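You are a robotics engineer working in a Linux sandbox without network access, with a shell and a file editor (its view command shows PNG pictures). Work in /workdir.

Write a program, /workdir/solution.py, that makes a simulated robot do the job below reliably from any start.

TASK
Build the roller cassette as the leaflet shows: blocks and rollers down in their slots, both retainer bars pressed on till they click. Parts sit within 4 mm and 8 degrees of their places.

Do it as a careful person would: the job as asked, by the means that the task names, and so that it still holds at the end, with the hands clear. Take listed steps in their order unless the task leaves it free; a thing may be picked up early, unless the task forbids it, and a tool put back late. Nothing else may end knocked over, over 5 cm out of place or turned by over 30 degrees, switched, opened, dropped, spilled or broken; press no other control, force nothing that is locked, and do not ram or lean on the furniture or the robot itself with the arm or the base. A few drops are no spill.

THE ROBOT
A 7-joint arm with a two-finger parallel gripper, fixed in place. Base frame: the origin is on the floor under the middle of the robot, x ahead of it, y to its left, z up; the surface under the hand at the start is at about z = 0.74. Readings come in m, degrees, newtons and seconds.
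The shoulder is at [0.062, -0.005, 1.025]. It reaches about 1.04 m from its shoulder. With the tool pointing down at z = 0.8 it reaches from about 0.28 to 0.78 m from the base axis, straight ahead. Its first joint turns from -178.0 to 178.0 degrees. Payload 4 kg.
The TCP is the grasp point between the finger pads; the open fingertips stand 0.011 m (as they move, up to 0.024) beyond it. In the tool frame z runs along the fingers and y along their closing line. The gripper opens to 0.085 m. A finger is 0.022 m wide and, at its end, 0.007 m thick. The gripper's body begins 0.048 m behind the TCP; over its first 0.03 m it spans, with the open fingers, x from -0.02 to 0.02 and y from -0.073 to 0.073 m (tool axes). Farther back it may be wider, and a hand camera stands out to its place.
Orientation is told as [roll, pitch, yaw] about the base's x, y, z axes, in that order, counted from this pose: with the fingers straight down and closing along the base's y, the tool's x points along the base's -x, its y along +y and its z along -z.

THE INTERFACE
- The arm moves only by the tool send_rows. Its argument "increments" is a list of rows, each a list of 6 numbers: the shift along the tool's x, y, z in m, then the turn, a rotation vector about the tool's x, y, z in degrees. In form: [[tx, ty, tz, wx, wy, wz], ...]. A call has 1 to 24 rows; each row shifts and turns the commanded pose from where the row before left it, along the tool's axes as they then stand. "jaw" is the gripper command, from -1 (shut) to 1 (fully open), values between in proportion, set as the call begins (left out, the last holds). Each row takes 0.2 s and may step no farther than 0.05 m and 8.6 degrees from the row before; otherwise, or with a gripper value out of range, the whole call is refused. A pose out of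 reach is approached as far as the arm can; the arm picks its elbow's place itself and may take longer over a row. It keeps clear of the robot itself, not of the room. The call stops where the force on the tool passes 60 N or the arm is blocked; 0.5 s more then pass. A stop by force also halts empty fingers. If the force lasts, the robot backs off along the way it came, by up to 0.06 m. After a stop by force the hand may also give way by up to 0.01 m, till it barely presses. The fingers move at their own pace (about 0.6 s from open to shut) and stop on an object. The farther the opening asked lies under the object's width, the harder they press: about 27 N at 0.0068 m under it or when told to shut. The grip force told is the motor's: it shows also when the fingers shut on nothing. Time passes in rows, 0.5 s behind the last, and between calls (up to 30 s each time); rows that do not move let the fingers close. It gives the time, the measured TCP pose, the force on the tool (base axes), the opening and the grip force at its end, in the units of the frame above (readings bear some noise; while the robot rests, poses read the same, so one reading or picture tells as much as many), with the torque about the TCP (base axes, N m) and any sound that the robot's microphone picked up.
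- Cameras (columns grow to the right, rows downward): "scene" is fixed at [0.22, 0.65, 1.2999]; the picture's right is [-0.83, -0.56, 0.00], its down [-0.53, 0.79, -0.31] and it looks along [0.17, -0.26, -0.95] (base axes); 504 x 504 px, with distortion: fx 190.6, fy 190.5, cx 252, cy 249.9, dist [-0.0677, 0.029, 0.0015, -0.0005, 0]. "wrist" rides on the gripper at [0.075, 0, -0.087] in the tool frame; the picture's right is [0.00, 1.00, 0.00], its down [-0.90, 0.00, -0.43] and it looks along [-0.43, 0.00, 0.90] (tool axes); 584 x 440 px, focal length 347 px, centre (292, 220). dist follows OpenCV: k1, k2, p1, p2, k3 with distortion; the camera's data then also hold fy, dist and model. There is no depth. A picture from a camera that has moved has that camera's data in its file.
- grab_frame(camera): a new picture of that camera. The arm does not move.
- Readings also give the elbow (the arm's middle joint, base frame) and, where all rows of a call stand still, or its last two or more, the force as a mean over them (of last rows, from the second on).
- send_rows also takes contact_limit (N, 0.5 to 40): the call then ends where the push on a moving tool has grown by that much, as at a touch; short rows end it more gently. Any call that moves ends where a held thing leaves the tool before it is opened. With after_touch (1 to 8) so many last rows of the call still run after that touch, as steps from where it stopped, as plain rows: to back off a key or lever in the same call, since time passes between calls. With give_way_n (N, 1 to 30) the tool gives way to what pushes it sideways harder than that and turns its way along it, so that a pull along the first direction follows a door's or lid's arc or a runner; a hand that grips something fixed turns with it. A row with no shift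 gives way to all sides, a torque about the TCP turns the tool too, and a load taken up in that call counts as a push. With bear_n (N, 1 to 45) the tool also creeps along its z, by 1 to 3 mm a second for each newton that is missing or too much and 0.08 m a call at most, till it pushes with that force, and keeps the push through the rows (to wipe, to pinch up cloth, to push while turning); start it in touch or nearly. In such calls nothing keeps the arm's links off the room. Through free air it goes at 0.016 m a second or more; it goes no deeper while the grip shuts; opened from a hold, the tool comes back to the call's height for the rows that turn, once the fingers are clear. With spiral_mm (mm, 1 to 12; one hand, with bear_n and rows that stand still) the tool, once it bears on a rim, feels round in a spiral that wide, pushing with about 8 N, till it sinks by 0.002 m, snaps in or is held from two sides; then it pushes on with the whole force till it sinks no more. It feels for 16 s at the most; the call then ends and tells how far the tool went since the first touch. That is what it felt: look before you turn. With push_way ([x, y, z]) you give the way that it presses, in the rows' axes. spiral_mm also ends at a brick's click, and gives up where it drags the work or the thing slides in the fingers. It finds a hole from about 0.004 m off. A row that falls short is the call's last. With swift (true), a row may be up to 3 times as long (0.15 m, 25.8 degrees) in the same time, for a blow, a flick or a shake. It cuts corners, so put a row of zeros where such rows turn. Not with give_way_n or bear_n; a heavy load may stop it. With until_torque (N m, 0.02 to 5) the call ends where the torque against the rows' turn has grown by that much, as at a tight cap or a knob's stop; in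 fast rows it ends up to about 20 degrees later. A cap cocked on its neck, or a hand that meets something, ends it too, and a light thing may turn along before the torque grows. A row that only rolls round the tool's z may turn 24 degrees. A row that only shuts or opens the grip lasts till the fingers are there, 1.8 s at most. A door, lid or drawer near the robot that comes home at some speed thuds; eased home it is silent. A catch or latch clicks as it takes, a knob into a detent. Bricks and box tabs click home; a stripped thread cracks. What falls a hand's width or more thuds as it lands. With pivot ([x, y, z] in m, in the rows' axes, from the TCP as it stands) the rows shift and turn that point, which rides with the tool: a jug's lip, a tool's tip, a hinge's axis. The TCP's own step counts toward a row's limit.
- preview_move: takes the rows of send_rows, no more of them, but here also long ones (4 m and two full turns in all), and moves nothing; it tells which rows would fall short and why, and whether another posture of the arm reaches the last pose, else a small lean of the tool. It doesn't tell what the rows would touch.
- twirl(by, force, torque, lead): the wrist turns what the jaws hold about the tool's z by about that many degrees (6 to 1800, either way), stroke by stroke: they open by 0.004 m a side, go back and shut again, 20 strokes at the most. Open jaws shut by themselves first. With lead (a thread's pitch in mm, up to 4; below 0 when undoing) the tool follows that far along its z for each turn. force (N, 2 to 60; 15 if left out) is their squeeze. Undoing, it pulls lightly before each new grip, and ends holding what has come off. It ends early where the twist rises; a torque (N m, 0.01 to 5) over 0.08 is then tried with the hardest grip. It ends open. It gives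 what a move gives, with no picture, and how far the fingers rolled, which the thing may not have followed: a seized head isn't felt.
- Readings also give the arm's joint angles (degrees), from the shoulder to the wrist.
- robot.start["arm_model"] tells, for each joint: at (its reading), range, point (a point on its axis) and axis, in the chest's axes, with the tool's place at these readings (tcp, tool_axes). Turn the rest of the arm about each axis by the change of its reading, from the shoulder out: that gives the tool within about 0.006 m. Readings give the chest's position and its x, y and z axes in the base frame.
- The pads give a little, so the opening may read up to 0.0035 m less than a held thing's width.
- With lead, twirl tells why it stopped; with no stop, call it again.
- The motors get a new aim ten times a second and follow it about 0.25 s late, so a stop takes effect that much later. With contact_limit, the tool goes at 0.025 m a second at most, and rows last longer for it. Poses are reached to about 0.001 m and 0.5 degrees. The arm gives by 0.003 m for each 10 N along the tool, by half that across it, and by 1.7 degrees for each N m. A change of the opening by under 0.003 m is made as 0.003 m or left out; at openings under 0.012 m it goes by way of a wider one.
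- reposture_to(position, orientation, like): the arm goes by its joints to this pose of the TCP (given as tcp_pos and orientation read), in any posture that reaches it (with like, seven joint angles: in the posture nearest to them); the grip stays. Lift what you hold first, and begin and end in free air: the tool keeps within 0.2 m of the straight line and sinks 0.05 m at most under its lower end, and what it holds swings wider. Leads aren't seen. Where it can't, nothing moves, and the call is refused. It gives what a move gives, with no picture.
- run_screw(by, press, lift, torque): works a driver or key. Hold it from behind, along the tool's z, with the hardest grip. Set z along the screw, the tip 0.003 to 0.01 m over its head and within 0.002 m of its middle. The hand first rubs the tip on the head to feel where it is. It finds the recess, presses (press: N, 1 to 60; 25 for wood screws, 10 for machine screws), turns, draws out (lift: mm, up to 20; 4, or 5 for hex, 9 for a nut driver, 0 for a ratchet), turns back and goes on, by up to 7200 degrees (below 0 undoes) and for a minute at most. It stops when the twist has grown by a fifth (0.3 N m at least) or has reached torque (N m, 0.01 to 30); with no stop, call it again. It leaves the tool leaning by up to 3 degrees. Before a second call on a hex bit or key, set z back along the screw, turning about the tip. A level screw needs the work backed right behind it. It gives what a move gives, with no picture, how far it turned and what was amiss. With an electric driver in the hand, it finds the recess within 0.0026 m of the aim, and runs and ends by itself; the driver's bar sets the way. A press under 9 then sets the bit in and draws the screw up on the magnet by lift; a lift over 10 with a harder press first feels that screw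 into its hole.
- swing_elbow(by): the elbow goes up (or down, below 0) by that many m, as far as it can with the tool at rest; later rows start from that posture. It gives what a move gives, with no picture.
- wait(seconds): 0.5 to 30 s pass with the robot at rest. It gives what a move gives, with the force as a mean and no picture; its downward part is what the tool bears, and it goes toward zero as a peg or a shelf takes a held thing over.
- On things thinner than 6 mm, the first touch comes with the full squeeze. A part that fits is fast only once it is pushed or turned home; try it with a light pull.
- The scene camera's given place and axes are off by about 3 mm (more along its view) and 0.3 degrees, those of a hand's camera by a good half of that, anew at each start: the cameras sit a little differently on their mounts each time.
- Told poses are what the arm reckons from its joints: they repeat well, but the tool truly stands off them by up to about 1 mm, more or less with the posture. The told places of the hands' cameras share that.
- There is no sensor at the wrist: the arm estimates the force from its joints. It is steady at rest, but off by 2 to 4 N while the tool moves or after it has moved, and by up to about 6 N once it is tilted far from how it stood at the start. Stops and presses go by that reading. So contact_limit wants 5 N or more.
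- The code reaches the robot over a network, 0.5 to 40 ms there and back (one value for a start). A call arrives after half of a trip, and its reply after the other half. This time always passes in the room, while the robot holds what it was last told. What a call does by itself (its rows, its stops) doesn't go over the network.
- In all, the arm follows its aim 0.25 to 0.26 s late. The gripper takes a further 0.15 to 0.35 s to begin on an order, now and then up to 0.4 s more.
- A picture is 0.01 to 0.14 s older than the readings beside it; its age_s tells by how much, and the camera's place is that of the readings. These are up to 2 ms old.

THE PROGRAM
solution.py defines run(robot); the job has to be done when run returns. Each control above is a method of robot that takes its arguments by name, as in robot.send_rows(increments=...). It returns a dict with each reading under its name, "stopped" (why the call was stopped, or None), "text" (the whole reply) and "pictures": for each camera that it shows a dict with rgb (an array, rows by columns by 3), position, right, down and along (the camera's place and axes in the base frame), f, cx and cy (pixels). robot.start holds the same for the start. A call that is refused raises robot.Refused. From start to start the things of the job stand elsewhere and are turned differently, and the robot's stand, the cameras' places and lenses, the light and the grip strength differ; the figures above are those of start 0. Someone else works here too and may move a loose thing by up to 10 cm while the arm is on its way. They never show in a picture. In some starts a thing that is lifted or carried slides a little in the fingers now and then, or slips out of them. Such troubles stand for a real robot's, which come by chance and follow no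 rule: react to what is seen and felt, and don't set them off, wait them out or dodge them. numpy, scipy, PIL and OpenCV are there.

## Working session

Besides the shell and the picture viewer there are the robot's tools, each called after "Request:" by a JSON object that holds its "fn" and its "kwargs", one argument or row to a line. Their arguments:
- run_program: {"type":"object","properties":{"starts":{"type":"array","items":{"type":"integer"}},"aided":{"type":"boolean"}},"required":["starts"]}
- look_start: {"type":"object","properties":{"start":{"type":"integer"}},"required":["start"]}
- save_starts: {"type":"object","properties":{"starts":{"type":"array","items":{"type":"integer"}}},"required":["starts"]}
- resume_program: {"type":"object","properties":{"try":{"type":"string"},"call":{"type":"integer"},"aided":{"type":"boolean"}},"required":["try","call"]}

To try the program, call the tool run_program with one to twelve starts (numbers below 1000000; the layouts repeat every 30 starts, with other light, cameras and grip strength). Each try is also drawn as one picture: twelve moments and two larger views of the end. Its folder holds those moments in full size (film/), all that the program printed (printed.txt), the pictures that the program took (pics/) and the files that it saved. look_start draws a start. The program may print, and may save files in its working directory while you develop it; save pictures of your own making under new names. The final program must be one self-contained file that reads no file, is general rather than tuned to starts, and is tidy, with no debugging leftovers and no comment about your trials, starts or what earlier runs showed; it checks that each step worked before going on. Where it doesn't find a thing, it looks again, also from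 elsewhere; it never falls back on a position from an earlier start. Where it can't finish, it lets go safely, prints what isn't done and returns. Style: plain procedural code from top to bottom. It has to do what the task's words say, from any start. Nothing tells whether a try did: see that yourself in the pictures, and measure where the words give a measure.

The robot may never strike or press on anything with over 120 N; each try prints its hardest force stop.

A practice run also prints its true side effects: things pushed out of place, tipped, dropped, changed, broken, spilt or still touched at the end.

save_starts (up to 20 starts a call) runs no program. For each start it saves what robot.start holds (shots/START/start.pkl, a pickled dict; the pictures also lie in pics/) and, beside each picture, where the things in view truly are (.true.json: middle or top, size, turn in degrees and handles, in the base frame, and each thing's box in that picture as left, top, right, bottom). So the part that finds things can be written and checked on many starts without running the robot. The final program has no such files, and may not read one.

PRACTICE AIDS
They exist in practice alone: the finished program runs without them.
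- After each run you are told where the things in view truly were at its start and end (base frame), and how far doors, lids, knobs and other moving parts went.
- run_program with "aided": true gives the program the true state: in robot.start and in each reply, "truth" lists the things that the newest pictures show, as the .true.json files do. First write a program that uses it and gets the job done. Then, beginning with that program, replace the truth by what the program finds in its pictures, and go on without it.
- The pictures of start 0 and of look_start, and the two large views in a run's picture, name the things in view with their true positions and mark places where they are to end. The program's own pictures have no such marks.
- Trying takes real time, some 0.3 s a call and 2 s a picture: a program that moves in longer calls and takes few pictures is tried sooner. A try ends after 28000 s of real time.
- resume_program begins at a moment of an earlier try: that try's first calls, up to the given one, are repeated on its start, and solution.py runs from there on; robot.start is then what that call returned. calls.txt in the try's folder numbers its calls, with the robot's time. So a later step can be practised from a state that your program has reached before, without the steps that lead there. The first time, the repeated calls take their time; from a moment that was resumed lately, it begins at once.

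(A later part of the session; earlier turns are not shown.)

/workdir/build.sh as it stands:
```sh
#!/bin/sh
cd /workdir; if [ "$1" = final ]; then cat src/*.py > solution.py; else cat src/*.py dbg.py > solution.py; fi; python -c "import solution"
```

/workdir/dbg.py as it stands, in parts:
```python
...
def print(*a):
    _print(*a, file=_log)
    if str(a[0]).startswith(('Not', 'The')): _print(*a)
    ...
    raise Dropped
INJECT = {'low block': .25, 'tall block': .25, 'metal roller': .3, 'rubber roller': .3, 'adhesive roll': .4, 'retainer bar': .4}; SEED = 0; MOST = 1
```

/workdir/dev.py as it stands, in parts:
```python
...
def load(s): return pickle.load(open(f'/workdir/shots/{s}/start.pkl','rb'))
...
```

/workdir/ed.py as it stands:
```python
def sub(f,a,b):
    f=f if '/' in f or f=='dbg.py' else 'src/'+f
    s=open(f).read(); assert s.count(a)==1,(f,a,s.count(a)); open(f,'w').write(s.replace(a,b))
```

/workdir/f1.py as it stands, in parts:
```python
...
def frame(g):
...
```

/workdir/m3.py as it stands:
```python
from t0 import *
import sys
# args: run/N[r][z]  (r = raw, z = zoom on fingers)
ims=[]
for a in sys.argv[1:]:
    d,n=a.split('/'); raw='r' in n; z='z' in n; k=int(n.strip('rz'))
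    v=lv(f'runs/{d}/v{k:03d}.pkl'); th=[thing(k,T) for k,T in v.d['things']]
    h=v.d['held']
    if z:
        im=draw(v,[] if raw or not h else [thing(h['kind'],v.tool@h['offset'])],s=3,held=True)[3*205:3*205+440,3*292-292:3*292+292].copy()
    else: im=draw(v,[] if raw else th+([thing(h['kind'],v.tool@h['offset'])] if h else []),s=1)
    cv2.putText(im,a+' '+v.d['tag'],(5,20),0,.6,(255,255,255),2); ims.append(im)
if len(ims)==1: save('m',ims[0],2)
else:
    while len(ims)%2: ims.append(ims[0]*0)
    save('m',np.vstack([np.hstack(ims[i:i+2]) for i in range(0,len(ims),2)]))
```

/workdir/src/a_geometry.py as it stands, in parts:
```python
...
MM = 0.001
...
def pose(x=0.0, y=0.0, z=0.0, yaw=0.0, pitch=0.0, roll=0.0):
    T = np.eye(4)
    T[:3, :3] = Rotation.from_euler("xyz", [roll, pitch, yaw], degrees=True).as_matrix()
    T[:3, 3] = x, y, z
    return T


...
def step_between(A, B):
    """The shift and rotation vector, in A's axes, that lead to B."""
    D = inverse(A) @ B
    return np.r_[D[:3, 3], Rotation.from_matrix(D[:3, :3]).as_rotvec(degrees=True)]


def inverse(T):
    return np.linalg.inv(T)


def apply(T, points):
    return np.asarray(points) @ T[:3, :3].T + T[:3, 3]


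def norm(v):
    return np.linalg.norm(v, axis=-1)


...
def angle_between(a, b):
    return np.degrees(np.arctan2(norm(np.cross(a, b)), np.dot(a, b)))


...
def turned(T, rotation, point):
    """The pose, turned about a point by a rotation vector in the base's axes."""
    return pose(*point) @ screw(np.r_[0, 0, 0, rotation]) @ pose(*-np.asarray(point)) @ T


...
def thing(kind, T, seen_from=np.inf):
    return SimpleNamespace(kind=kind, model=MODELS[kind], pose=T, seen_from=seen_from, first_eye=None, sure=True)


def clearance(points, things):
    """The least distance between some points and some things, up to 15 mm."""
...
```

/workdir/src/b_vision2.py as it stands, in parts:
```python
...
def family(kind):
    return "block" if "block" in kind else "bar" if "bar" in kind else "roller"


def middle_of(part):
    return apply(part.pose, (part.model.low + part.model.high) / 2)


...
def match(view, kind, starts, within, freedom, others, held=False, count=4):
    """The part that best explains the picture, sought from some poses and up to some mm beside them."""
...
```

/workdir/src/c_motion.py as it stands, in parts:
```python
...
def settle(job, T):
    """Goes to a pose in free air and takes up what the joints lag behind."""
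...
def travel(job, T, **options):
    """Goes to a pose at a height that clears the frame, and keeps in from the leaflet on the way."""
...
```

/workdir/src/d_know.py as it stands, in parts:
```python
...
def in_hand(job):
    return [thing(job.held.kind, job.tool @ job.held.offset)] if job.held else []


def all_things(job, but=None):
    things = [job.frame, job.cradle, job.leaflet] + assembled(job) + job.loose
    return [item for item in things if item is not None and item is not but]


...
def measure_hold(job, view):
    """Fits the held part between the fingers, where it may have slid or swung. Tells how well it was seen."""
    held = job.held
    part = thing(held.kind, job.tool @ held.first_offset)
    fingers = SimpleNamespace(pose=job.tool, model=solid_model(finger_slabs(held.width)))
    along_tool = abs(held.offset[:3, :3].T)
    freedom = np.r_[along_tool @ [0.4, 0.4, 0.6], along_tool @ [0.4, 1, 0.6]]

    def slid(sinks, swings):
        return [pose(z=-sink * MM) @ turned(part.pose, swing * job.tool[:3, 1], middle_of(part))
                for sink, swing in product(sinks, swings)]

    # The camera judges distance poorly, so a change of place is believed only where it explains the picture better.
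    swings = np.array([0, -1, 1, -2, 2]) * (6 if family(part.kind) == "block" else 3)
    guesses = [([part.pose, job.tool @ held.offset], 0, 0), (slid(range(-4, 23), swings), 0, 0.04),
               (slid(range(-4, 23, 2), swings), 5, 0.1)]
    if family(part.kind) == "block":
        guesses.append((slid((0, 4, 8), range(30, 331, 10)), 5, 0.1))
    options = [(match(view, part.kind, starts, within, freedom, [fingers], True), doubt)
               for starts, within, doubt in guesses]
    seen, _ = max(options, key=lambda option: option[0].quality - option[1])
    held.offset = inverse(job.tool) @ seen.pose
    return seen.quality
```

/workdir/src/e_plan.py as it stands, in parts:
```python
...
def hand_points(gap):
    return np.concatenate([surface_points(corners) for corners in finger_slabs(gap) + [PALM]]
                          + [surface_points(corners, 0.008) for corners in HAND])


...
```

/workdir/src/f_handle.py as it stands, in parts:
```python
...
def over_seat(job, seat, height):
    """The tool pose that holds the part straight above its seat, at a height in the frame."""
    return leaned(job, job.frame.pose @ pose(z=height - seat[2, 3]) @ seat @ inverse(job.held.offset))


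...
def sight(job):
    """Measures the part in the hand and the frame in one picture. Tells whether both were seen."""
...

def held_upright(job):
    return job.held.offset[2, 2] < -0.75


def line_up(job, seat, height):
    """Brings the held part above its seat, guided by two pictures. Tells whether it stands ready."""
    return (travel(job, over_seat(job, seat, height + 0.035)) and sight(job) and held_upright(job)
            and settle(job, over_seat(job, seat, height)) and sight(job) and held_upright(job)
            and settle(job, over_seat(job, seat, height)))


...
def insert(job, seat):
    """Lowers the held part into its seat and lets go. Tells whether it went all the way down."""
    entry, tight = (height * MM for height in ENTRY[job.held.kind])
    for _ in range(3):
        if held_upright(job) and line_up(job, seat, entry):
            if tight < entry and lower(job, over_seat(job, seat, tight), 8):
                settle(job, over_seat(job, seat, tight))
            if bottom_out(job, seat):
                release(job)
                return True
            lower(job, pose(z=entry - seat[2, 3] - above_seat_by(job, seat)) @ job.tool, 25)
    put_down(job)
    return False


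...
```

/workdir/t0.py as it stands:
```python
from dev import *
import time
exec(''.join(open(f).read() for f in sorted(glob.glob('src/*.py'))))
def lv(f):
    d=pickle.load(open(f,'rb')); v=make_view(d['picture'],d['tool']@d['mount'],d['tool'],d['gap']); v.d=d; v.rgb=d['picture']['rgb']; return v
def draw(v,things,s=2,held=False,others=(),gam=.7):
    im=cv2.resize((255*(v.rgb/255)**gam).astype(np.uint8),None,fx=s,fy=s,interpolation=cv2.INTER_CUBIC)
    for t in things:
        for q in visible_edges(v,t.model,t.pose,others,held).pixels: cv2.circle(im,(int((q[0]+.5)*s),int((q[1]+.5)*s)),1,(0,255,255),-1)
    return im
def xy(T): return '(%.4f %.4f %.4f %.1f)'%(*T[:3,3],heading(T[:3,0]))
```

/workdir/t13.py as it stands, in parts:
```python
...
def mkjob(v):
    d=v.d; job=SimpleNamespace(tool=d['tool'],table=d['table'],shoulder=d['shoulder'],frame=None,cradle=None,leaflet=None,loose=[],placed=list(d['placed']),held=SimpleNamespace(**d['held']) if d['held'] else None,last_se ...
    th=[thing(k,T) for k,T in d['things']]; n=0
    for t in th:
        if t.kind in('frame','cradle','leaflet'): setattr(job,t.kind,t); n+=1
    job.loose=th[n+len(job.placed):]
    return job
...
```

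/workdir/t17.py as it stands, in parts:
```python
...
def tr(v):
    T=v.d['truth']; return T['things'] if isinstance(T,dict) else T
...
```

```bash
cd /workdir && python m3.py 013_start20/19rz 013_start20/20z 013_start20/15z 013_start20/20rz; python - <<'EOF'
from t17 import *
v=lv('runs/013_start20/v019.pkl'); h=v.d['held']
t=min(tr(v),key=lambda t:norm(v.tool[:3,3]-t['centre'])); print(t, (apply(inverse(v.tool),t['centre'])*1e3).round(1), (middle_of(thing(h['kind'],h['offset']))*1e3).round(1))
EOF
```

```text
{'name': 'low bearing block', 'centre': [0.301, 0.415, 0.864], 'size': [0.019, 0.026, 0.015], 'yaw': -40.0, 'tilt': 28, 'foot_top_z': [0.851, 0.876]} [ 9.2 -0.2 27.9] [ 0.5  0.  20.3]
```

View /workdir/tmp/m.png

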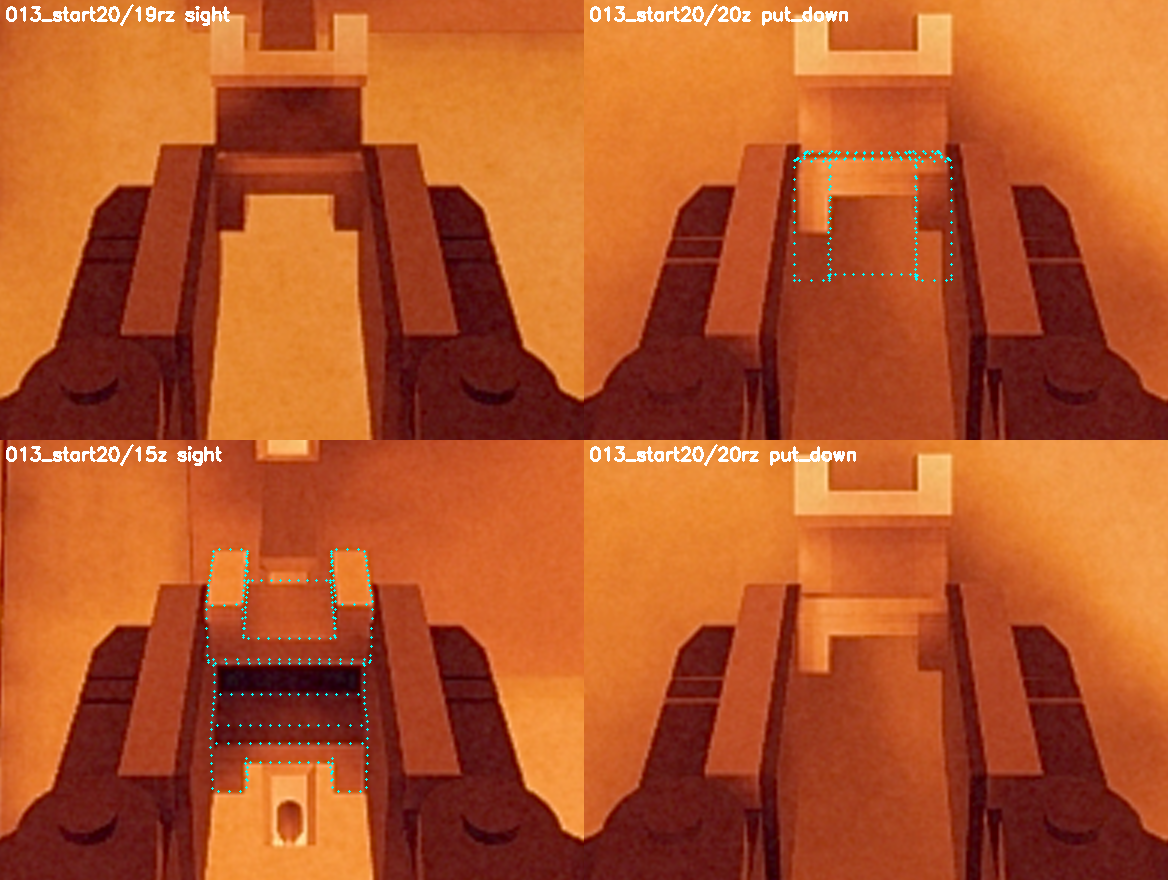

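```bash
cd /workdir && cat > t24.py <<'EOF'
from t17 import *
import multiprocessing as mp, zlib
def one(f):
    v=lv(f); job=mkjob(v); h=job.held; h.first_offset=h.offset; measure_hold(job,v); good=h.offset.copy(); gm=middle_of(thing(h.kind,good))
    rng=np.random.default_rng(zlib.crc32(f.encode())); out=[]
    for k in range(3):
        x,z,sw=(rng.uniform(-1,1)*(4,9,14)[k],rng.uniform(0,1)*(4,9,14)[k],rng.uniform(-1,1)*(.3,.6,1)[k]*(35 if family(h.kind)=='block' else 8))
        h.first_offset=h.offset=pose(-x*MM,0,-z*MM)@turned(good,[0,sw,0],gm); t0=time.time()
        q=measure_hold(job,v); e=middle_of(thing(h.kind,h.offset))-gm
        out.append((h.kind,k,x,z,sw,q,e[0]*1e3,e[2]*1e3,norm(step_between(good,h.offset)[3:]) if family(h.kind)!='roller' else angle_between(good[:3,0],h.offset[:3,0]),time.time()-t0))
    return out
if __name__=='__main__':
    F=[]; n={}
    for f in sorted(glob.glob('runs/012*/v*.pkl'),key=lambda f:zlib.crc32(f.encode())):
        d=pickle.load(open(f,'rb'))
        if d['tag']=='sight' and n.setdefault(d['held']['kind'],0)<10: n[d['held']['kind']]+=1; F.append(f)
    with mp.Pool(2) as P: R=sum(P.map(one,F),[])
    for kind in n:
        for k in range(3):
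            r=np.array([x[2:] for x in R if x[0]==kind and x[1]==k]); bad=(abs(r[:,4])>1.2)|(abs(r[:,5])>2.5)|(r[:,6]>3)
            print('%-14s'%kind,k,'bad %d/%d'%(bad.sum(),len(r)),'%.1fs'%r[:,7].mean(),*['(%.0f %.0f %.0f: q%.2f e%.0f %.0f r%.0f)'%tuple(x[:7]) for x in r[bad][:4]])
EOF
export OMP_NUM_THREADS=1 OPENBLAS_NUM_THREADS=1; python t24.py | cut -c1-200
```

```text
low block      0 bad 5/10 0.9s (2 2 9: q0.66 e-1 2 r2) (-3 1 -8: q0.60 e4 7 r54) (4 4 4: q0.66 e-3 3 r2) (-3 3 -7: q0.70 e5 6 r54)
low block      1 bad 4/10 0.9s (-7 8 -20: q0.52 e8 1 r53) (-5 6 -19: q0.51 e7 2 r54) (3 3 -12: q0.65 e-3 3 r1) (-2 7 -16: q0.54 e-1 2 r3)
low block      2 bad 7/10 0.9s (-4 12 -35: q0.55 e4 -4 r4) (4 1 17: q0.65 e-2 4 r1) (-10 13 33: q0.66 e5 4 r47) (-6 5 23: q0.52 e1 -1 r179)
adhesive roll  0 bad 0/10 0.7s
adhesive roll  1 bad 1/10 0.7s (9 6 2: q0.50 e-3 -0 r1)
adhesive roll  2 bad 4/10 0.7s (8 11 -5: q0.45 e-8 0 r0) (14 1 1: q0.39 e-13 -0 r0) (9 10 -5: q0.42 e-8 0 r1) (12 12 3: q0.32 e-12 0 r0)
rubber roller  0 bad 3/10 0.7s (3 3 -0: q0.56 e-3 -1 r0) (-4 3 2: q0.64 e3 -1 r1) (-3 3 -2: q0.63 e3 -1 r2)
rubber roller  1 bad 1/10 0.7s (-9 2 -1: q0.54 e4 -4 r3)
rubber roller  2 bad 4/10 0.7s (12 4 -3: q0.57 e-12 3 r4) (-14 6 -1: q0.41 e14 0 r1) (-11 6 2: q0.43 e10 -1 r3) (13 2 -7: q0.50 e-13 1 r1)
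tall block     0 bad 5/10 0.9s (3 2 3: q0.70 e-2 3 r1) (3 4 -8: q0.56 e-2 3 r2) (4 1 -3: q0.53 e-2 3 r1) (3 4 6: q0.68 e-2 2 r1)
tall block     1 bad 6/10 0.9s (2 7 -0: q0.73 e-1 1 r0) (2 3 -20: q0.53 e-2 2 r4) (-8 5 -4: q0.62 e2 -2 r2) (5 2 -15: q0.63 e-1 1 r1)
tall block     2 bad 7/10 0.9s (3 8 7: q0.61 e-2 2 r0) (6 11 22: q0.56 e-5 6 r8) (-13 9 31: q0.43 e7 5 r45) (-11 13 27: q0.52 e3 -3 r2)
retainer bar   0 bad 3/10 0.3s (3 3 0: q0.49 e-3 2 r0) (2 0 -1: q0.47 e-2 2 r1) (2 1 -2: q0.48 e-2 2 r1)
retainer bar   1 bad 4/10 0.3s (-7 2 -4: q0.36 e8 -2 r5) (5 7 -2: q0.47 e-3 4 r1) (8 8 -3: q0.48 e-2 1 r1) (3 5 -1: q0.47 e-2 3 r2)
retainer bar   2 bad 6/10 0.3s (9 7 1: q0.53 e-3 4 r1) (1 9 1: q0.56 e-1 3 r2) (13 7 5: q0.39 e-13 -3 r1) (-13 1 -2: q0.37 e13 -4 r9)
metal roller   0 bad 4/10 0.6s (-3 2 -1: q0.52 e3 -1 r1) (3 1 1: q0.46 e-3 1 r1) (3 4 0: q0.39 e-3 1 r1) (3 1 2: q0.47 e-3 -0 r2)
metal roller   1 bad 4/10 0.6s (8 5 2: q0.50 e-3 0 r1) (-3 3 3: q0.46 e2 -1 r0) (3 3 -4: q0.39 e-3 0 r2) (4 3 4: q0.47 e-4 1 r1)
metal roller   2 bad 8/10 0.6s (-5 10 -3: q0.48 e5 -1 r2) (3 1 3: q0.41 e-3 0 r2) (10 1 4: q0.37 e-10 -0 r3) (12 14 -0: q0.36 e-12 0 r0)
```

```bash
cd /workdir && cat > t25.py <<'EOF'
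from t17 import *
for run in sorted(glob.glob('runs/0*/log.txt')):
    nom=None; run=run[:-8]
    if sys.argv[1:] and not any(a in run for a in sys.argv[1:]): continue
    for f in sorted(glob.glob(run+'/v*.pkl')):
        d=pickle.load(open(f,'rb'))
        if not d.get('truth'): break
        if not d.get('held'): nom=None; continue
        h=d['held']
        if nom is None: nom=middle_of(thing(h['kind'],h.get('first_offset',h['offset']))); last=np.zeros(3)
        T=d['truth']; T=T['things'] if isinstance(T,dict) else T
        t=min(T,key=lambda t:norm(apply(d['tool'],nom)-t['centre'])); e=(apply(inverse(d['tool']),t['centre'])-nom)*1e3
        e[2]+=2 if 'bar' in h['kind'] else .7
        if norm(e-last)>3: print(f[5:-4],h['kind'],e.round(1),'tilt',t['tilt'],'tool pitch %.0f'%np.degrees(np.arcsin(d['tool'][2,0]))); last=e
EOF
python t25.py | head -40
```

```text
011_start4/v038 tall block [-0.2 -0.1 18.2] tilt 5 tool pitch -0
011_start4/v054 rubber roller [-1.4 -0.7  4. ] tilt 17 tool pitch -0
013_start20/v019 low block [ 8.7 -0.2  8.3] tilt 28 tool pitch -3
```

```bash
cd /workdir && python - <<'EOF'
from ed import sub
sub('d_know.py','''    guesses = [([part.pose, job.tool @ held.offset], 0, 0), (slid(range(-4, 23), swings), 0, 0.04),
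               (slid(range(-4, 23, 2), swings), 5, 0.1)]
    if family(part.kind) == "block":
        guesses.append((slid((0, 4, 8), range(30, 331, 10)), 5, 0.1))
''','''    guesses = [([part.pose, job.tool @ held.offset], 0, 0), (slid(range(-4, 23), swings), 0, 0.04),
               (slid(range(-4, 23, 2), swings), 12, 0.1)]
    if family(part.kind) == "block":
        guesses.append((slid(range(0, 19, 3), range(-42, 43, 7)), 12, 0.1))
        guesses.append((slid((0, 5, 10), range(50, 311, 10)), 12, 0.14))
''')
sub('f_handle.py','''def held_upright(job):
    return job.held.offset[2, 2] < -0.75


def line_up(job, seat, height):
    """Brings the held part above its seat, guided by two pictures. Tells whether it stands ready."""
    return (travel(job, over_seat(job, seat, height + 0.035)) and sight(job) and held_upright(job)
            and settle(job, over_seat(job, seat, height)) and sight(job) and held_upright(job)
            and settle(job, over_seat(job, seat, height)))
''','''def held_well(job, seat):
    """Tells whether the hand has room at the seat, with the part as it now sits in the fingers."""
    T = job.frame.pose @ seat @ inverse(job.held.offset)
    return (angle_between(T[:3, 2], [0, 0, -1]) < 35
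            and clearance(apply(T, hand_points(job.held.width)), all_things(job)) > -MM)


def line_up(job, seat, height):
    """Brings the held part above its seat, guided by two pictures. Tells whether it stands ready."""
    return (travel(job, over_seat(job, seat, height + 0.035)) and sight(job) and held_well(job, seat)
            and settle(job, over_seat(job, seat, height)) and sight(job) and held_well(job, seat)
            and settle(job, over_seat(job, seat, height)))
''')
sub('f_handle.py','if held_upright(job) and line_up','if held_well(job, seat) and line_up')
EOF
cat > t26.py <<'EOF'
from t17 import *
for f in ('runs/013_start20/v019.pkl','runs/013_start20/v020.pkl','runs/011_start4/v038.pkl','runs/011_start4/v054.pkl'):
    v=lv(f); job=mkjob(v); h=job.held
    if not hasattr(h,'first_offset'): h.first_offset=h.offset
    t0=time.time(); q=measure_hold(job,v); m=middle_of(in_hand(job)[0]); t=min(tr(v),key=lambda t:norm(m-t['centre']))
    print(f,'q%.2f'%q,(job.tool[:3,:3].T@(m-t['centre'])*1e3).round(1),step_between(h.first_offset,h.offset)[3:].round(0),'%.1fs'%(time.time()-t0))
EOF
python t26.py; export OMP_NUM_THREADS=1 OPENBLAS_NUM_THREADS=1; python t24.py | cut -c1-200
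```

```text
runs/013_start20/v019.pkl q0.70 [1.  0.2 0.8] [34. -0.  0.] 3.3s
runs/013_start20/v020.pkl q0.59 [-1.4 -1.   1.7] [40. -0.  0.] 3.4s
runs/011_start4/v038.pkl q0.68 [ 0.3 -0.   1.4] [ 5.  0. -0.] 3.9s
runs/011_start4/v054.pkl q0.76 [1.4 0.7 0.4] [0. 1. 0.] 1.6s
low block      0 bad 4/10 3.0s (2 2 9: q0.66 e-1 2 r2) (-3 1 -2: q0.68 e-2 3 r2) (4 4 4: q0.66 e-3 3 r2) (-2 4 -7: q0.58 e-2 2 r1)
low block      1 bad 2/10 2.8s (3 3 -12: q0.65 e-3 3 r1) (-2 7 -16: q0.56 e-2 2 r1)
low block      2 bad 5/10 2.4s (-4 12 -35: q0.68 e-1 2 r1) (5 1 4: q0.67 e-1 1 r1) (4 1 17: q0.65 e-2 4 r1) (-10 13 33: q0.67 e-1 2 r1)
adhesive roll  0 bad 1/10 1.4s (4 1 2: q0.46 e-3 -0 r0)
adhesive roll  1 bad 5/10 1.3s (-7 8 3: q0.47 e7 -1 r2) (-5 1 -3: q0.44 e5 -0 r0) (9 6 2: q0.43 e-9 0 r1) (7 3 -1: q0.39 e-7 -0 r0)
adhesive roll  2 bad 5/10 1.3s (8 11 -5: q0.45 e-8 0 r0) (14 1 1: q0.49 e-3 -0 r0) (9 10 -5: q0.42 e-8 0 r1) (7 5 4: q0.50 e3 -0 r0)
rubber roller  0 bad 3/10 1.3s (3 3 -0: q0.56 e-3 -1 r0) (-4 3 2: q0.64 e3 -1 r1) (-3 3 -2: q0.63 e3 -1 r2)
rubber roller  1 bad 5/10 1.3s (-7 5 -3: q0.53 e-5 1 r2) (5 2 2: q0.55 e-6 2 r3) (7 5 -3: q0.47 e-6 3 r1) (-9 2 -1: q0.42 e8 -1 r4)
rubber roller  2 bad 5/10 1.3s (-4 3 -0: q0.51 e4 -1 r1) (-4 12 -0: q0.62 e3 -1 r1) (-5 12 5: q0.61 e-4 1 r2) (12 4 -3: q0.57 e-12 3 r4)
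tall block     0 bad 4/10 3.0s (3 2 3: q0.70 e-2 3 r1) (3 4 -8: q0.56 e-2 3 r2) (3 4 6: q0.68 e-2 2 r1) (3 4 -7: q0.63 e-2 2 r1)
tall block     1 bad 2/10 3.3s (2 7 -0: q0.73 e-1 1 r0) (-2 3 3: q0.60 e2 -2 r2)
tall block     2 bad 1/10 3.2s (3 8 7: q0.61 e-2 2 r0)
retainer bar   0 bad 5/10 0.6s (3 3 0: q0.49 e-3 2 r0) (2 0 -1: q0.47 e-2 2 r1) (2 1 -2: q0.48 e-2 2 r1) (-2 1 -1: q0.47 e2 -1 r1)
retainer bar   1 bad 6/10 0.6s (-7 2 -4: q0.36 e8 -2 r5) (-5 4 2: q0.40 e5 -4 r0) (5 7 -2: q0.47 e-3 4 r1) (-7 7 3: q0.49 e-3 2 r1)
retainer bar   2 bad 5/10 0.6s (1 9 1: q0.56 e-1 3 r2) (6 3 -3: q0.51 e3 -3 r1) (-13 1 -2: q0.37 e13 -4 r9) (-9 5 4: q0.37 e-3 5 r0)
metal roller   0 bad 4/10 1.1s (-3 2 -1: q0.52 e3 -1 r1) (3 1 1: q0.46 e-3 1 r1) (3 4 0: q0.39 e-3 1 r1) (3 1 2: q0.47 e-3 -0 r2)
metal roller   1 bad 8/10 1.1s (8 5 2: q0.42 e-8 2 r4) (-3 3 3: q0.46 e2 -1 r0) (-5 6 -3: q0.45 e5 -1 r2) (5 2 4: q0.50 e3 -1 r1)
metal roller   2 bad 3/10 1.1s (-5 10 -3: q0.48 e5 -1 r2) (3 1 3: q0.41 e-3 0 r2) (12 14 -0: q0.36 e-12 0 r0)
```

```bash
cd /workdir && cp src/d_know.py tmp/d_know.bak && python - <<'EOF'
from ed import sub
s=open('src/d_know.py').read()
a=s.index('    def slid(sinks'); b=s.index('    seen, _ = max(options')
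s=s[:a]+'''    def slid(sinks, swings, sides=(0,)):
        swung = [turned(part.pose, swing * job.tool[:3, 1], middle_of(part)) for swing in swings]
        return [pose(*(job.tool[:3, 0] * side - [0, 0, sink]) * MM) @ T for sink, side, T in product(sinks, sides, swung)]

    # The camera judges distance poorly, so a change of place is believed only where it explains the picture better.
    swings = range(-42, 43, 7) if family(part.kind) == "block" else range(-6, 7, 3)
    guesses = [([part.pose, job.tool @ held.offset], 0), (slid(range(-4, 23), swings), 0.04),
               (slid(range(-2, 21, 2), swings, np.arange(-12, 13, 1.5)), 0.08)]
    if family(part.kind) == "block":
        guesses.append((slid((0, 4, 8, 12), range(50, 311, 10), range(-12, 13, 2)), 0.14))
    options = [(match(view, part.kind, starts, 0, freedom, [fingers], True), doubt) for starts, doubt in guesses]
'''+s[b:]
open('src/d_know.py','w').write(s)
EOF
python t26.py; export OMP_NUM_THREADS=1 OPENBLAS_NUM_THREADS=1; python t24.py | cut -c1-200
```

```text
runs/013_start20/v019.pkl q0.72 [1.1 0.2 1.7] [28. -0.  0.] 10.1s
runs/013_start20/v020.pkl q0.48 [-13.3  -0.9   0.2] [124.  -0.  -0.] 6.0s
runs/011_start4/v038.pkl q0.68 [ 0.2 -0.   1.4] [ 5.  0. -0.] 5.8s
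runs/011_start4/v054.pkl q0.76 [1.4 0.7 0.4] [0. 1. 0.] 1.6s
low block      0 bad 4/10 7.2s (2 2 9: q0.66 e-1 2 r1) (-3 1 -8: q0.62 e-1 2 r1) (4 4 4: q0.68 e-2 3 r1) (-2 4 -7: q0.59 e-1 2 r0)
low block      1 bad 4/10 7.0s (-7 8 -20: q0.67 e-1 2 r0) (-5 5 8: q0.68 e-1 2 r0) (-6 1 2: q0.66 e-1 2 r2) (3 3 -12: q0.65 e-2 3 r1)
low block      2 bad 3/10 6.8s (4 1 17: q0.67 e-3 4 r0) (-6 5 23: q0.54 e6 4 r54) (-3 1 21: q0.50 e-2 2 r6)
adhesive roll  0 bad 0/10 2.2s
adhesive roll  1 bad 0/10 2.3s
adhesive roll  2 bad 0/10 2.3s
rubber roller  0 bad 0/10 1.9s
rubber roller  1 bad 0/10 1.9s
rubber roller  2 bad 1/10 1.9s (-14 6 -1: q0.55 e1 -0 r1)
tall block     0 bad 3/10 7.7s (3 2 3: q0.70 e-2 3 r1) (3 4 -8: q0.56 e-2 2 r1) (3 4 -7: q0.63 e-2 2 r0)
tall block     1 bad 2/10 7.5s (2 7 -0: q0.74 e-1 1 r0) (-2 3 3: q0.60 e2 -2 r2)
tall block     2 bad 1/10 7.8s (3 8 7: q0.61 e-2 2 r0)
retainer bar   0 bad 2/10 1.0s (2 0 -1: q0.47 e-2 2 r1) (2 1 -2: q0.48 e-2 2 r1)
retainer bar   1 bad 0/10 0.9s
retainer bar   2 bad 1/10 0.9s (1 9 1: q0.56 e-1 3 r2)
metal roller   0 bad 0/10 2.2s
metal roller   1 bad 0/10 2.4s
metal roller   2 bad 0/10 2.4s
```

```bash
cd /workdir && python - <<'EOF'
from ed import sub
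sub('d_know.py','''    options = [(match(view, part.kind, starts, 0, freedom, [fingers], True), doubt) for starts, doubt in guesses]
    seen, _ = max(options, key=lambda option: option[0].quality - option[1])
''','''    seen, merit = None, -np.inf
    for starts, doubt in guesses:
        if merit + doubt < 0.72:
            option = match(view, part.kind, starts, 0, freedom, [fingers], True)
            if option.quality - doubt > merit:
                seen, merit = option, option.quality - doubt
''')
sub('dbg.py',"""INJECT = {'low block': .25, 'tall block': .25, 'metal roller': .3, 'rubber roller': .3, 'adhesive roll': .4, 'retainer bar': .4}; SEED = 0; MOST = 1""","""INJECT = {'low block': .3, 'tall block': .3, 'metal roller': .4, 'rubber roller': .4, 'adhesive roll': .5, 'retainer bar': .5}; SEED = 0; MOST = 2""")
EOF
./build.sh; rm -f log.txt
```

```text
(no output)
```

Request:
{"fn": "run_program", "kwargs": {
  "starts": [22,23,24,25,26,28],
  "aided": true
}}

```text
start 22: the program ran to its end; ended at 1356 s after 761 calls; force stops 0; side effects: none; picture: runs/014_start22/film.png
truly, at the start (base frame, m): cassette frame middle [0.432, 0.382, 0.787], turned -45.0 degrees; low bearing block middle [0.528, 0.23, 0.747], turned -132.0 degrees; low bearing block middle [0.589, 0.014, 0.747], turned -109.0 degrees; low bearing block middle [0.632, 0.277, 0.747], turned 101.0 degrees; low bearing block middle [0.568, 0.211, 0.747], turned 123.0 degrees; tall bearing block middle [0.575, 0.369, 0.753], turned -136.0 degrees; tall bearing block middle [0.658, 0.156, 0.753], turned 29.0 degrees; tall bearing block middle [0.667, 0.238, 0.753], turned -65.0 degrees; tall bearing block middle [0.75, 0.035, 0.753], turned 15.0 degrees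; metal roller middle [0.157, 0.449, 0.77], turned -27.0 degrees; rubber roller middle [0.179, 0.493, 0.77], turned -27.0 degrees; metal roller middle [0.202, 0.538, 0.77], turned -27.0 degrees; rubber roller middle [0.224, 0.583, 0.77], turned -27.0 degrees; adhesive roll middle [0.251, 0.636, 0.77], turned -27.0 degrees; retainer bar middle [0.597, 0.085, 0.749], turned 31.0 degrees; retainer bar middle [0.746, 0.239, 0.749], turned -142.0 degrees
truly, at the end (base frame, m): cassette frame middle [0.432, 0.382, 0.787], turned -45.0 degrees; low bearing block middle [0.356, 0.427, 0.761], turned -44.0 degrees; low bearing block middle [0.386, 0.457, 0.761], turned 135.0 degrees; tall bearing block middle [0.507, 0.338, 0.782], turned 135.0 degrees; tall bearing block middle [0.356, 0.427, 0.782], turned -45.0 degrees; tall bearing block middle [0.477, 0.307, 0.782], turned -45.0 degrees; tall bearing block middle [0.386, 0.457, 0.782], turned -45.0 degrees; metal roller middle [0.416, 0.368, 0.764], turned -44.0 degrees; rubber roller middle [0.447, 0.398, 0.789], turned -45.0 degrees; metal roller middle [0.446, 0.397, 0.764], turned -45.0 degrees; rubber roller middle [0.416, 0.367, 0.789], turned -45.0 degrees; adhesive roll middle [0.431, 0.383, 0.815], turned -45.0 degrees; retainer bar middle [0.371, 0.442, 0.835], turned -44.0 degrees; retainer bar middle [0.492, 0.322, 0.835], turned -45.0 degrees; roller cradle middle [0.206, 0.546, 0.756], turned -27.0 degrees; leaflet middle [0.689, 0.555, 0.873], turned -51.0 degrees
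The cassette is built.

start 23: the program ran to its end; ended at 1161 s after 677 calls; force stops 0; side effects: none; picture: runs/014_start23/film.png
truly, at the start (base frame, m): cassette frame middle [0.41, 0.407, 0.787], turned 123.0 degrees; low bearing block middle [0.335, 0.222, 0.747], turned -158.0 degrees; low bearing block middle [0.494, 0.187, 0.747], turned 126.0 degrees; low bearing block middle [0.401, 0.191, 0.747], turned -99.0 degrees; low bearing block middle [0.594, 0.096, 0.747], turned -32.0 degrees; tall bearing block middle [0.751, 0.129, 0.753], turned -69.0 degrees; tall bearing block middle [0.543, 0.113, 0.753], turned 168.0 degrees; tall bearing block middle [0.446, 0.14, 0.753], turned 126.0 degrees; tall bearing block middle [0.643, 0.242, 0.753], turned -95.0 degrees; metal roller middle [0.104, 0.479, 0.77], turned -49.0 degrees; rubber roller middle [0.141, 0.512, 0.77], turned -49.0 degrees; metal roller middle [0.179, 0.545, 0.77], turned -49.0 degrees; rubber roller middle [0.217, 0.577, 0.77], turned -49.0 degrees; adhesive roll middle [0.262, 0.617, 0.77], turned -49.0 degrees; retainer bar middle [0.555, 0.249, 0.749], turned 150.0 degrees; retainer bar middle [0.741, 0.203, 0.749], turned 136.0 degrees
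truly, at the end (base frame, m): cassette frame middle [0.41, 0.407, 0.787], turned 123.0 degrees; low bearing block middle [0.381, 0.49, 0.761], turned 123.0 degrees; low bearing block middle [0.346, 0.467, 0.761], turned -57.0 degrees; tall bearing block middle [0.346, 0.466, 0.782], turned -57.0 degrees; tall bearing block middle [0.381, 0.49, 0.782], turned -57.0 degrees; metal roller middle [0.392, 0.395, 0.764], turned -57.0 degrees; rubber roller middle [0.392, 0.395, 0.789], turned -57.0 degrees; metal roller middle [0.428, 0.418, 0.764], turned -57.0 degrees; rubber roller middle [0.429, 0.418, 0.789], turned -57.0 degrees; adhesive roll middle [0.41, 0.407, 0.815], turned -57.0 degrees; retainer bar middle [0.364, 0.478, 0.835], turned 124.0 degrees; leaflet middle [0.614, 0.542, 0.873], turned -54.0 degrees; roller cradle middle [0.187, 0.551, 0.756], turned -49.0 degrees
The cassette is built.

start 24: the program ran to its end; ended at 519 s after 155 calls; force stops 0; side effects: none; picture: runs/014_start24/film.png
truly, at the start (base frame, m): cassette frame middle [0.443, 0.349, 0.787], turned -39.0 degrees; low bearing block middle [0.602, 0.081, 0.747], turned 104.0 degrees; low bearing block middle [0.57, 0.382, 0.747], turned -39.0 degrees; low bearing block middle [0.323, 0.243, 0.747], turned -80.0 degrees; low bearing block middle [0.788, 0.036, 0.747], turned -7.0 degrees; tall bearing block middle [0.397, 0.252, 0.753], turned 84.0 degrees; tall bearing block middle [0.559, 0.431, 0.753], turned -45.0 degrees; tall bearing block middle [0.402, 0.151, 0.753], turned -95.0 degrees; tall bearing block middle [0.709, 0.039, 0.753], turned 88.0 degrees; metal roller middle [0.167, 0.512, 0.77], turned -59.0 degrees; rubber roller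 middle [0.21, 0.537, 0.77], turned -59.0 degrees; metal roller middle [0.253, 0.562, 0.77], turned -59.0 degrees; rubber roller middle [0.296, 0.588, 0.77], turned -59.0 degrees; adhesive roll middle [0.348, 0.618, 0.77], turned -59.0 degrees; retainer bar middle [0.703, 0.245, 0.749], turned 149.0 degrees; retainer bar middle [0.557, 0.164, 0.749], turned 31.0 degrees
truly, at the end (base frame, m): cassette frame middle [0.443, 0.349, 0.787], turned -39.0 degrees; low bearing block middle [0.602, 0.081, 0.747], turned 104.0 degrees; low bearing block middle [0.523, 0.313, 0.827], turned -39.0 degrees; low bearing block middle [0.323, 0.243, 0.747], turned -80.0 degrees; low bearing block middle [0.788, 0.036, 0.747], turned -7.0 degrees; tall bearing block middle [0.397, 0.252, 0.753], turned 84.0 degrees; tall bearing block middle [0.559, 0.431, 0.753], turned -45.0 degrees; tall bearing block middle [0.402, 0.151, 0.753], turned -95.0 degrees; tall bearing block middle [0.709, 0.039, 0.753], turned 88.0 degrees; metal roller middle [0.167, 0.512, 0.77], turned -59.0 degrees; rubber roller middle [0.21, 0.537, 0.77], turned -59.0 degrees; metal roller middle [0.253, 0.562, 0.77], turned -59.0 degrees; rubber roller middle [0.296, 0.588, 0.77], turned -59.0 degrees; adhesive roll middle [0.348, 0.618, 0.77], turned -59.0 degrees; retainer bar middle [0.703, 0.245, 0.749], turned 149.0 degrees; retainer bar middle [0.557, 0.164, 0.749], turned 31.0 degrees
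Not finished: there is no room on the table. Still to be fitted: low block, low block, low block, low block, metal roller, metal roller, tall block, tall block, tall block, tall block, rubber roller, rubber roller, adhesive roll, retainer bar, retainer bar.

start 25: the program ran to its end; ended at 1037 s after 486 calls; force stops 0; side effects: none; picture: runs/014_start25/film.png
truly, at the start (base frame, m): cassette frame middle [0.45, 0.448, 0.787], turned 138.0 degrees; low bearing block middle [0.615, 0.224, 0.747], turned 178.0 degrees; low bearing block middle [0.697, 0.209, 0.747], turned -170.0 degrees; low bearing block middle [0.56, 0.287, 0.747], turned -144.0 degrees; low bearing block middle [0.481, 0.202, 0.747], turned -31.0 degrees; tall bearing block middle [0.256, 0.461, 0.753], turned -161.0 degrees; tall bearing block middle [0.432, 0.259, 0.753], turned 180.0 degrees; tall bearing block middle [0.357, 0.345, 0.753], turned -155.0 degrees; tall bearing block middle [0.61, 0.142, 0.753], turned 170.0 degrees; metal roller middle [0.139, 0.547, 0.77], turned -34.0 degrees; rubber roller middle [0.167, 0.589, 0.77], turned -34.0 degrees; metal roller middle [0.195, 0.63, 0.77], turned -34.0 degrees; rubber roller middle [0.223, 0.671, 0.77], turned -34.0 degrees; adhesive roll middle [0.256, 0.721, 0.77], turned -34.0 degrees; retainer bar middle [0.777, 0.327, 0.749], turned 41.0 degrees; retainer bar middle [0.421, 0.175, 0.749], turned -125.0 degrees
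truly, at the end (base frame, m): cassette frame middle [0.45, 0.448, 0.787], turned 138.0 degrees; low bearing block middle [0.402, 0.521, 0.761], turned 138.0 degrees; low bearing block middle [0.374, 0.49, 0.761], turned 138.0 degrees; tall bearing block middle [0.256, 0.461, 0.753], turned -161.0 degrees; metal roller middle [0.436, 0.433, 0.764], turned -42.0 degrees; rubber roller middle [0.167, 0.589, 0.77], turned -34.0 degrees; metal roller middle [0.465, 0.464, 0.764], turned -42.0 degrees; rubber roller middle [0.223, 0.671, 0.77], turned -34.0 degrees; adhesive roll middle [0.257, 0.721, 0.77], turned -34.0 degrees; retainer bar middle [0.777, 0.327, 0.749], turned 41.0 degrees; roller cradle middle [0.2, 0.638, 0.756], turned -34.0 degrees; leaflet middle [0.583, 0.686, 0.873], turned -48.0 degrees
Not finished: a tall block was not found. Still to be fitted: tall block, tall block, tall block, rubber roller, rubber roller, adhesive roll, retainer bar, retainer bar.

start 26: the program ran to its end; ended at 343 s after 163 calls; force stops 0; side effects: none; picture: runs/014_start26/film.png
truly, at the start (base frame, m): cassette frame middle [0.252, 0.423, 0.787], turned -15.0 degrees; low bearing block middle [0.39, 0.2, 0.747], turned 56.0 degrees; low bearing block middle [0.483, 0.277, 0.747], turned -160.0 degrees; low bearing block middle [0.479, 0.121, 0.747], turned 49.0 degrees; low bearing block middle [0.706, 0.335, 0.747], turned -39.0 degrees; tall bearing block middle [0.61, 0.131, 0.753], turned -169.0 degrees; tall bearing block middle [0.325, 0.186, 0.753], turned 79.0 degrees; tall bearing block middle [0.338, 0.273, 0.753], turned -94.0 degrees; tall bearing block middle [0.546, 0.375, 0.753], turned 139.0 degrees; metal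 roller middle [0.032, 0.551, 0.77], turned -32.0 degrees; rubber roller middle [0.059, 0.593, 0.77], turned -32.0 degrees; metal roller middle [0.086, 0.635, 0.77], turned -32.0 degrees; rubber roller middle [0.112, 0.677, 0.77], turned -32.0 degrees; adhesive roll middle [0.144, 0.728, 0.77], turned -32.0 degrees; retainer bar middle [0.52, 0.205, 0.749], turned 150.0 degrees; retainer bar middle [0.386, 0.517, 0.749], turned -170.0 degrees
truly, at the end (base frame, m): cassette frame middle [0.252, 0.423, 0.787], turned -15.0 degrees; low bearing block middle [0.34, 0.421, 0.761], turned 166.0 degrees; low bearing block middle [0.329, 0.381, 0.761], turned 166.0 degrees; low bearing block middle [0.464, 0.298, 0.753], turned 90.0 degrees; low bearing block middle [0.706, 0.335, 0.747], turned -39.0 degrees; tall bearing block middle [0.61, 0.131, 0.753], turned -169.0 degrees; tall bearing block middle [0.325, 0.186, 0.753], turned 79.0 degrees; tall bearing block middle [0.338, 0.273, 0.753], turned -94.0 degrees; tall bearing block middle [0.546, 0.375, 0.753], turned 139.0 degrees; metal roller middle [0.032, 0.551, 0.77], turned -32.0 degrees; rubber roller middle [0.059, 0.593, 0.77], turned -32.0 degrees; metal roller middle [0.086, 0.635, 0.77], turned -32.0 degrees; rubber roller middle [0.112, 0.677, 0.77], turned -32.0 degrees; adhesive roll middle [0.144, 0.728, 0.77], turned -32.0 degrees; retainer bar middle [0.52, 0.205, 0.749], turned 150.0 degrees; retainer bar middle [0.386, 0.517, 0.749], turned -170.0 degrees
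Not finished: there is no room on the table. Still to be fitted: low block, low block, metal roller, metal roller, tall block, tall block, tall block, tall block, rubber roller, rubber roller, adhesive roll, retainer bar, retainer bar.

start 28: the program ran to its end; ended at 934 s after 503 calls; force stops 0; side effects: none; picture: runs/014_start28/film.png
truly, at the start (base frame, m): cassette frame middle [0.401, 0.474, 0.787], turned -51.0 degrees; low bearing block middle [0.471, 0.565, 0.747], turned 104.0 degrees; low bearing block middle [0.236, 0.401, 0.747], turned -89.0 degrees; low bearing block middle [0.751, 0.237, 0.747], turned -173.0 degrees; low bearing block middle [0.485, 0.075, 0.747], turned -56.0 degrees; tall bearing block middle [0.342, 0.269, 0.753], turned -131.0 degrees; tall bearing block middle [0.572, 0.317, 0.753], turned -8.0 degrees; tall bearing block middle [0.6, 0.256, 0.753], turned -87.0 degrees; tall bearing block middle [0.591, 0.123, 0.753], turned 37.0 degrees; metal roller middle [0.117, 0.554, 0.77], turned -48.0 degrees; rubber roller middle [0.154, 0.588, 0.77], turned -48.0 degrees; metal roller middle [0.191, 0.622, 0.77], turned -48.0 degrees; rubber roller middle [0.228, 0.655, 0.77], turned -48.0 degrees; adhesive roll middle [0.272, 0.696, 0.77], turned -48.0 degrees; retainer bar middle [0.58, 0.383, 0.749], turned -144.0 degrees; retainer bar middle [0.423, 0.191, 0.749], turned -52.0 degrees
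truly, at the end (base frame, m): cassette frame middle [0.401, 0.474, 0.787], turned -51.0 degrees; low bearing block middle [0.233, 0.387, 0.749], turned 135.0 degrees; low bearing block middle [0.471, 0.42, 0.761], turned -51.0 degrees; low bearing block middle [0.365, 0.554, 0.761], turned 129.0 degrees; low bearing block middle [0.438, 0.394, 0.761], turned -51.0 degrees; tall bearing block middle [0.342, 0.269, 0.753], turned -131.0 degrees; tall bearing block middle [0.572, 0.317, 0.753], turned -8.0 degrees; tall bearing block middle [0.6, 0.256, 0.753], turned -87.0 degrees; tall bearing block middle [0.591, 0.123, 0.753], turned 37.0 degrees; metal roller middle [0.117, 0.554, 0.77], turned -48.0 degrees; rubber roller middle [0.154, 0.588, 0.77], turned -48.0 degrees; metal roller middle [0.191, 0.622, 0.77], turned -48.0 degrees; rubber roller middle [0.228, 0.655, 0.77], turned -48.0 degrees; adhesive roll middle [0.272, 0.696, 0.77], turned -48.0 degrees; retainer bar middle [0.58, 0.383, 0.749], turned -144.0 degrees; retainer bar middle [0.423, 0.191, 0.749], turned -52.0 degrees
Not finished: a low block could not be brought into its seat. Still to be fitted: low block, metal roller, metal roller, tall block, tall block, tall block, tall block, rubber roller, rubber roller, adhesive roll, retainer bar, retainer bar.
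```

```bash
cd /workdir; cat > ev.sh <<'EOF'
#!/bin/sh
# events of a run: ev.sh 014_start24 [from] [count]
grep -n "SEARCH \|GONE\|FALLEN\|DROPPED in\|INJECT\|FAILED\|MOVED\|TABLE\|NONE\|sits=0\|NEW\|put_down$\|^Not\|its limit\|blocked\|pop" runs/$1/log.txt | grep -v "SEARCH done" | awk -F: -v a=${2:-33} '$1>a' | cut -c1-130 | head -${3:-60}
EOF
chmod +x ev.sh; for s in 24 25 26; do echo == $s; ./ev.sh 014_start$s; done
```

```text
== 24
34: SEARCH low block 4 3
44:    INJECT drop low block in travel line_up (0.5197 0.3112 0.8937 y50.9)
49:    sits=0 low block q0.04 d[1.3 -0.3 -0.8 0.0 0.0 -0.0]
50: SEARCH low block 4 3
54:    NEW low block (0.5454 0.2846 0.7385 y140.7) up1.0 q0.47
55:    GONE low block (0.5454 0.2846 0.7385 y140.7)
59:    NEW low block (0.5657 0.2622 0.7385 y138.8) up1.0 q0.45
62:    GONE low block (0.5657 0.2622 0.7385 y138.8)
85:    FALLEN low block (0.5242 0.3129 0.8139 y141.9) [0.5238 0.3132 0.8210] up1.0 q0.36 ev61
96: put_down
97: put_down
100:Not finished: there is no room on the table. Still to be fitted: low block, low block, low block, low block, metal roller, met
== 25
40:    INJECT drop low block in travel line_up (0.5620 0.2846 0.8940 y125.7)
43: SEARCH low block 4 3
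47:    FALLEN low block (0.5586 0.3369 0.7424 y40.8) [0.5588 0.3367 0.7495] up1.0 q0.39 ev98
63:    INJECT drop low block in move release (0.5280 0.4074 0.7840 y47.5)
141:    INJECT drop metal roller in move release (0.4647 0.4640 0.7772 y137.6)
153:    INJECT drop metal roller in travel line_up (0.3342 0.4960 0.8934 y140.7)
156: SEARCH metal roller 1 0
160:    FALLEN metal roller (0.2946 0.4838 0.7613 y116.2) [0.2946 0.4838 0.7613] up1.0 q0.50 ev168
207:    INJECT drop tall block in move travel (0.4983 0.3754 0.8956 y47.6)
212:    sits=0 tall block q0.02 d[0.1 -0.5 -0.7 0.0 0.0 -0.0]
213: SEARCH tall block 3 2
271:Not finished: a tall block was not found. Still to be fitted: tall block, tall block, tall block, rubber roller, rubber roller
== 26
34: SEARCH low block 4 3
62:    INJECT drop low block in move take (0.4829 0.2788 0.7746 y109.5)
65: SEARCH low block 3 2
69:    FALLEN low block (0.4832 0.2783 0.7377 y20.0) [0.4832 0.2783 0.7448] up1.0 q0.64 ev140
77:    INJECT drop low block in travel line_up (0.4824 0.2810 0.8934 y109.9)
80: SEARCH low block 3 2
84:    FALLEN low block (0.4633 0.2741 0.7382 y20.9) [0.4635 0.2742 0.7453] up1.0 q0.61 ev135
114: put_down
117: put_down
123:Not finished: there is no room on the table. Still to be fitted: low block, low block, metal roller, metal roller, tall block,
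```

```bash
cd /workdir && ./ev.sh 014_start28 33 50
```

```text
34: SEARCH low block 4 2
46:    INJECT drop low block in move take (0.4691 0.5645 0.7910 y13.4)
49: SEARCH low block 4 3
53:    FALLEN low block (0.4769 0.5703 0.7399 y77.5) [0.4769 0.5704 0.7470] up1.0 q0.63 ev126
61:    INJECT drop low block in travel line_up (0.4762 0.5716 0.8689 y-12.5)
64: SEARCH low block 4 3
68:    FALLEN low block (0.5141 0.6121 0.7484 y-85.8) [0.5087 0.6075 0.7484] up0.0 q0.42 ev69
127: plan 2.9s TABLE
132: put_down
138: plan 2.2s TABLE
143: put_down
149: plan 2.2s TABLE
154: put_down
160: plan 2.1s TABLE
165: put_down
171: plan 2.4s TABLE
176: put_down
182: plan 2.4s TABLE
187: put_down
193: plan 2.3s TABLE
198: put_down
204: plan 2.3s TABLE
209: put_down
215: plan 2.4s TABLE
220: put_down
226: plan 1.7s TABLE
231: put_down
237: plan 2.1s TABLE
242: put_down
248: plan 2.2s TABLE
253: put_down
259: plan 2.1s TABLE
264: put_down
270: plan 2.3s TABLE
275: put_down
281: plan 2.2s TABLE
286: put_down
292: plan 2.3s TABLE
297: put_down
303:Not finished: a low block could not be brought into its seat. Still to be fitted: low block, metal roller, metal roller, tall 
```

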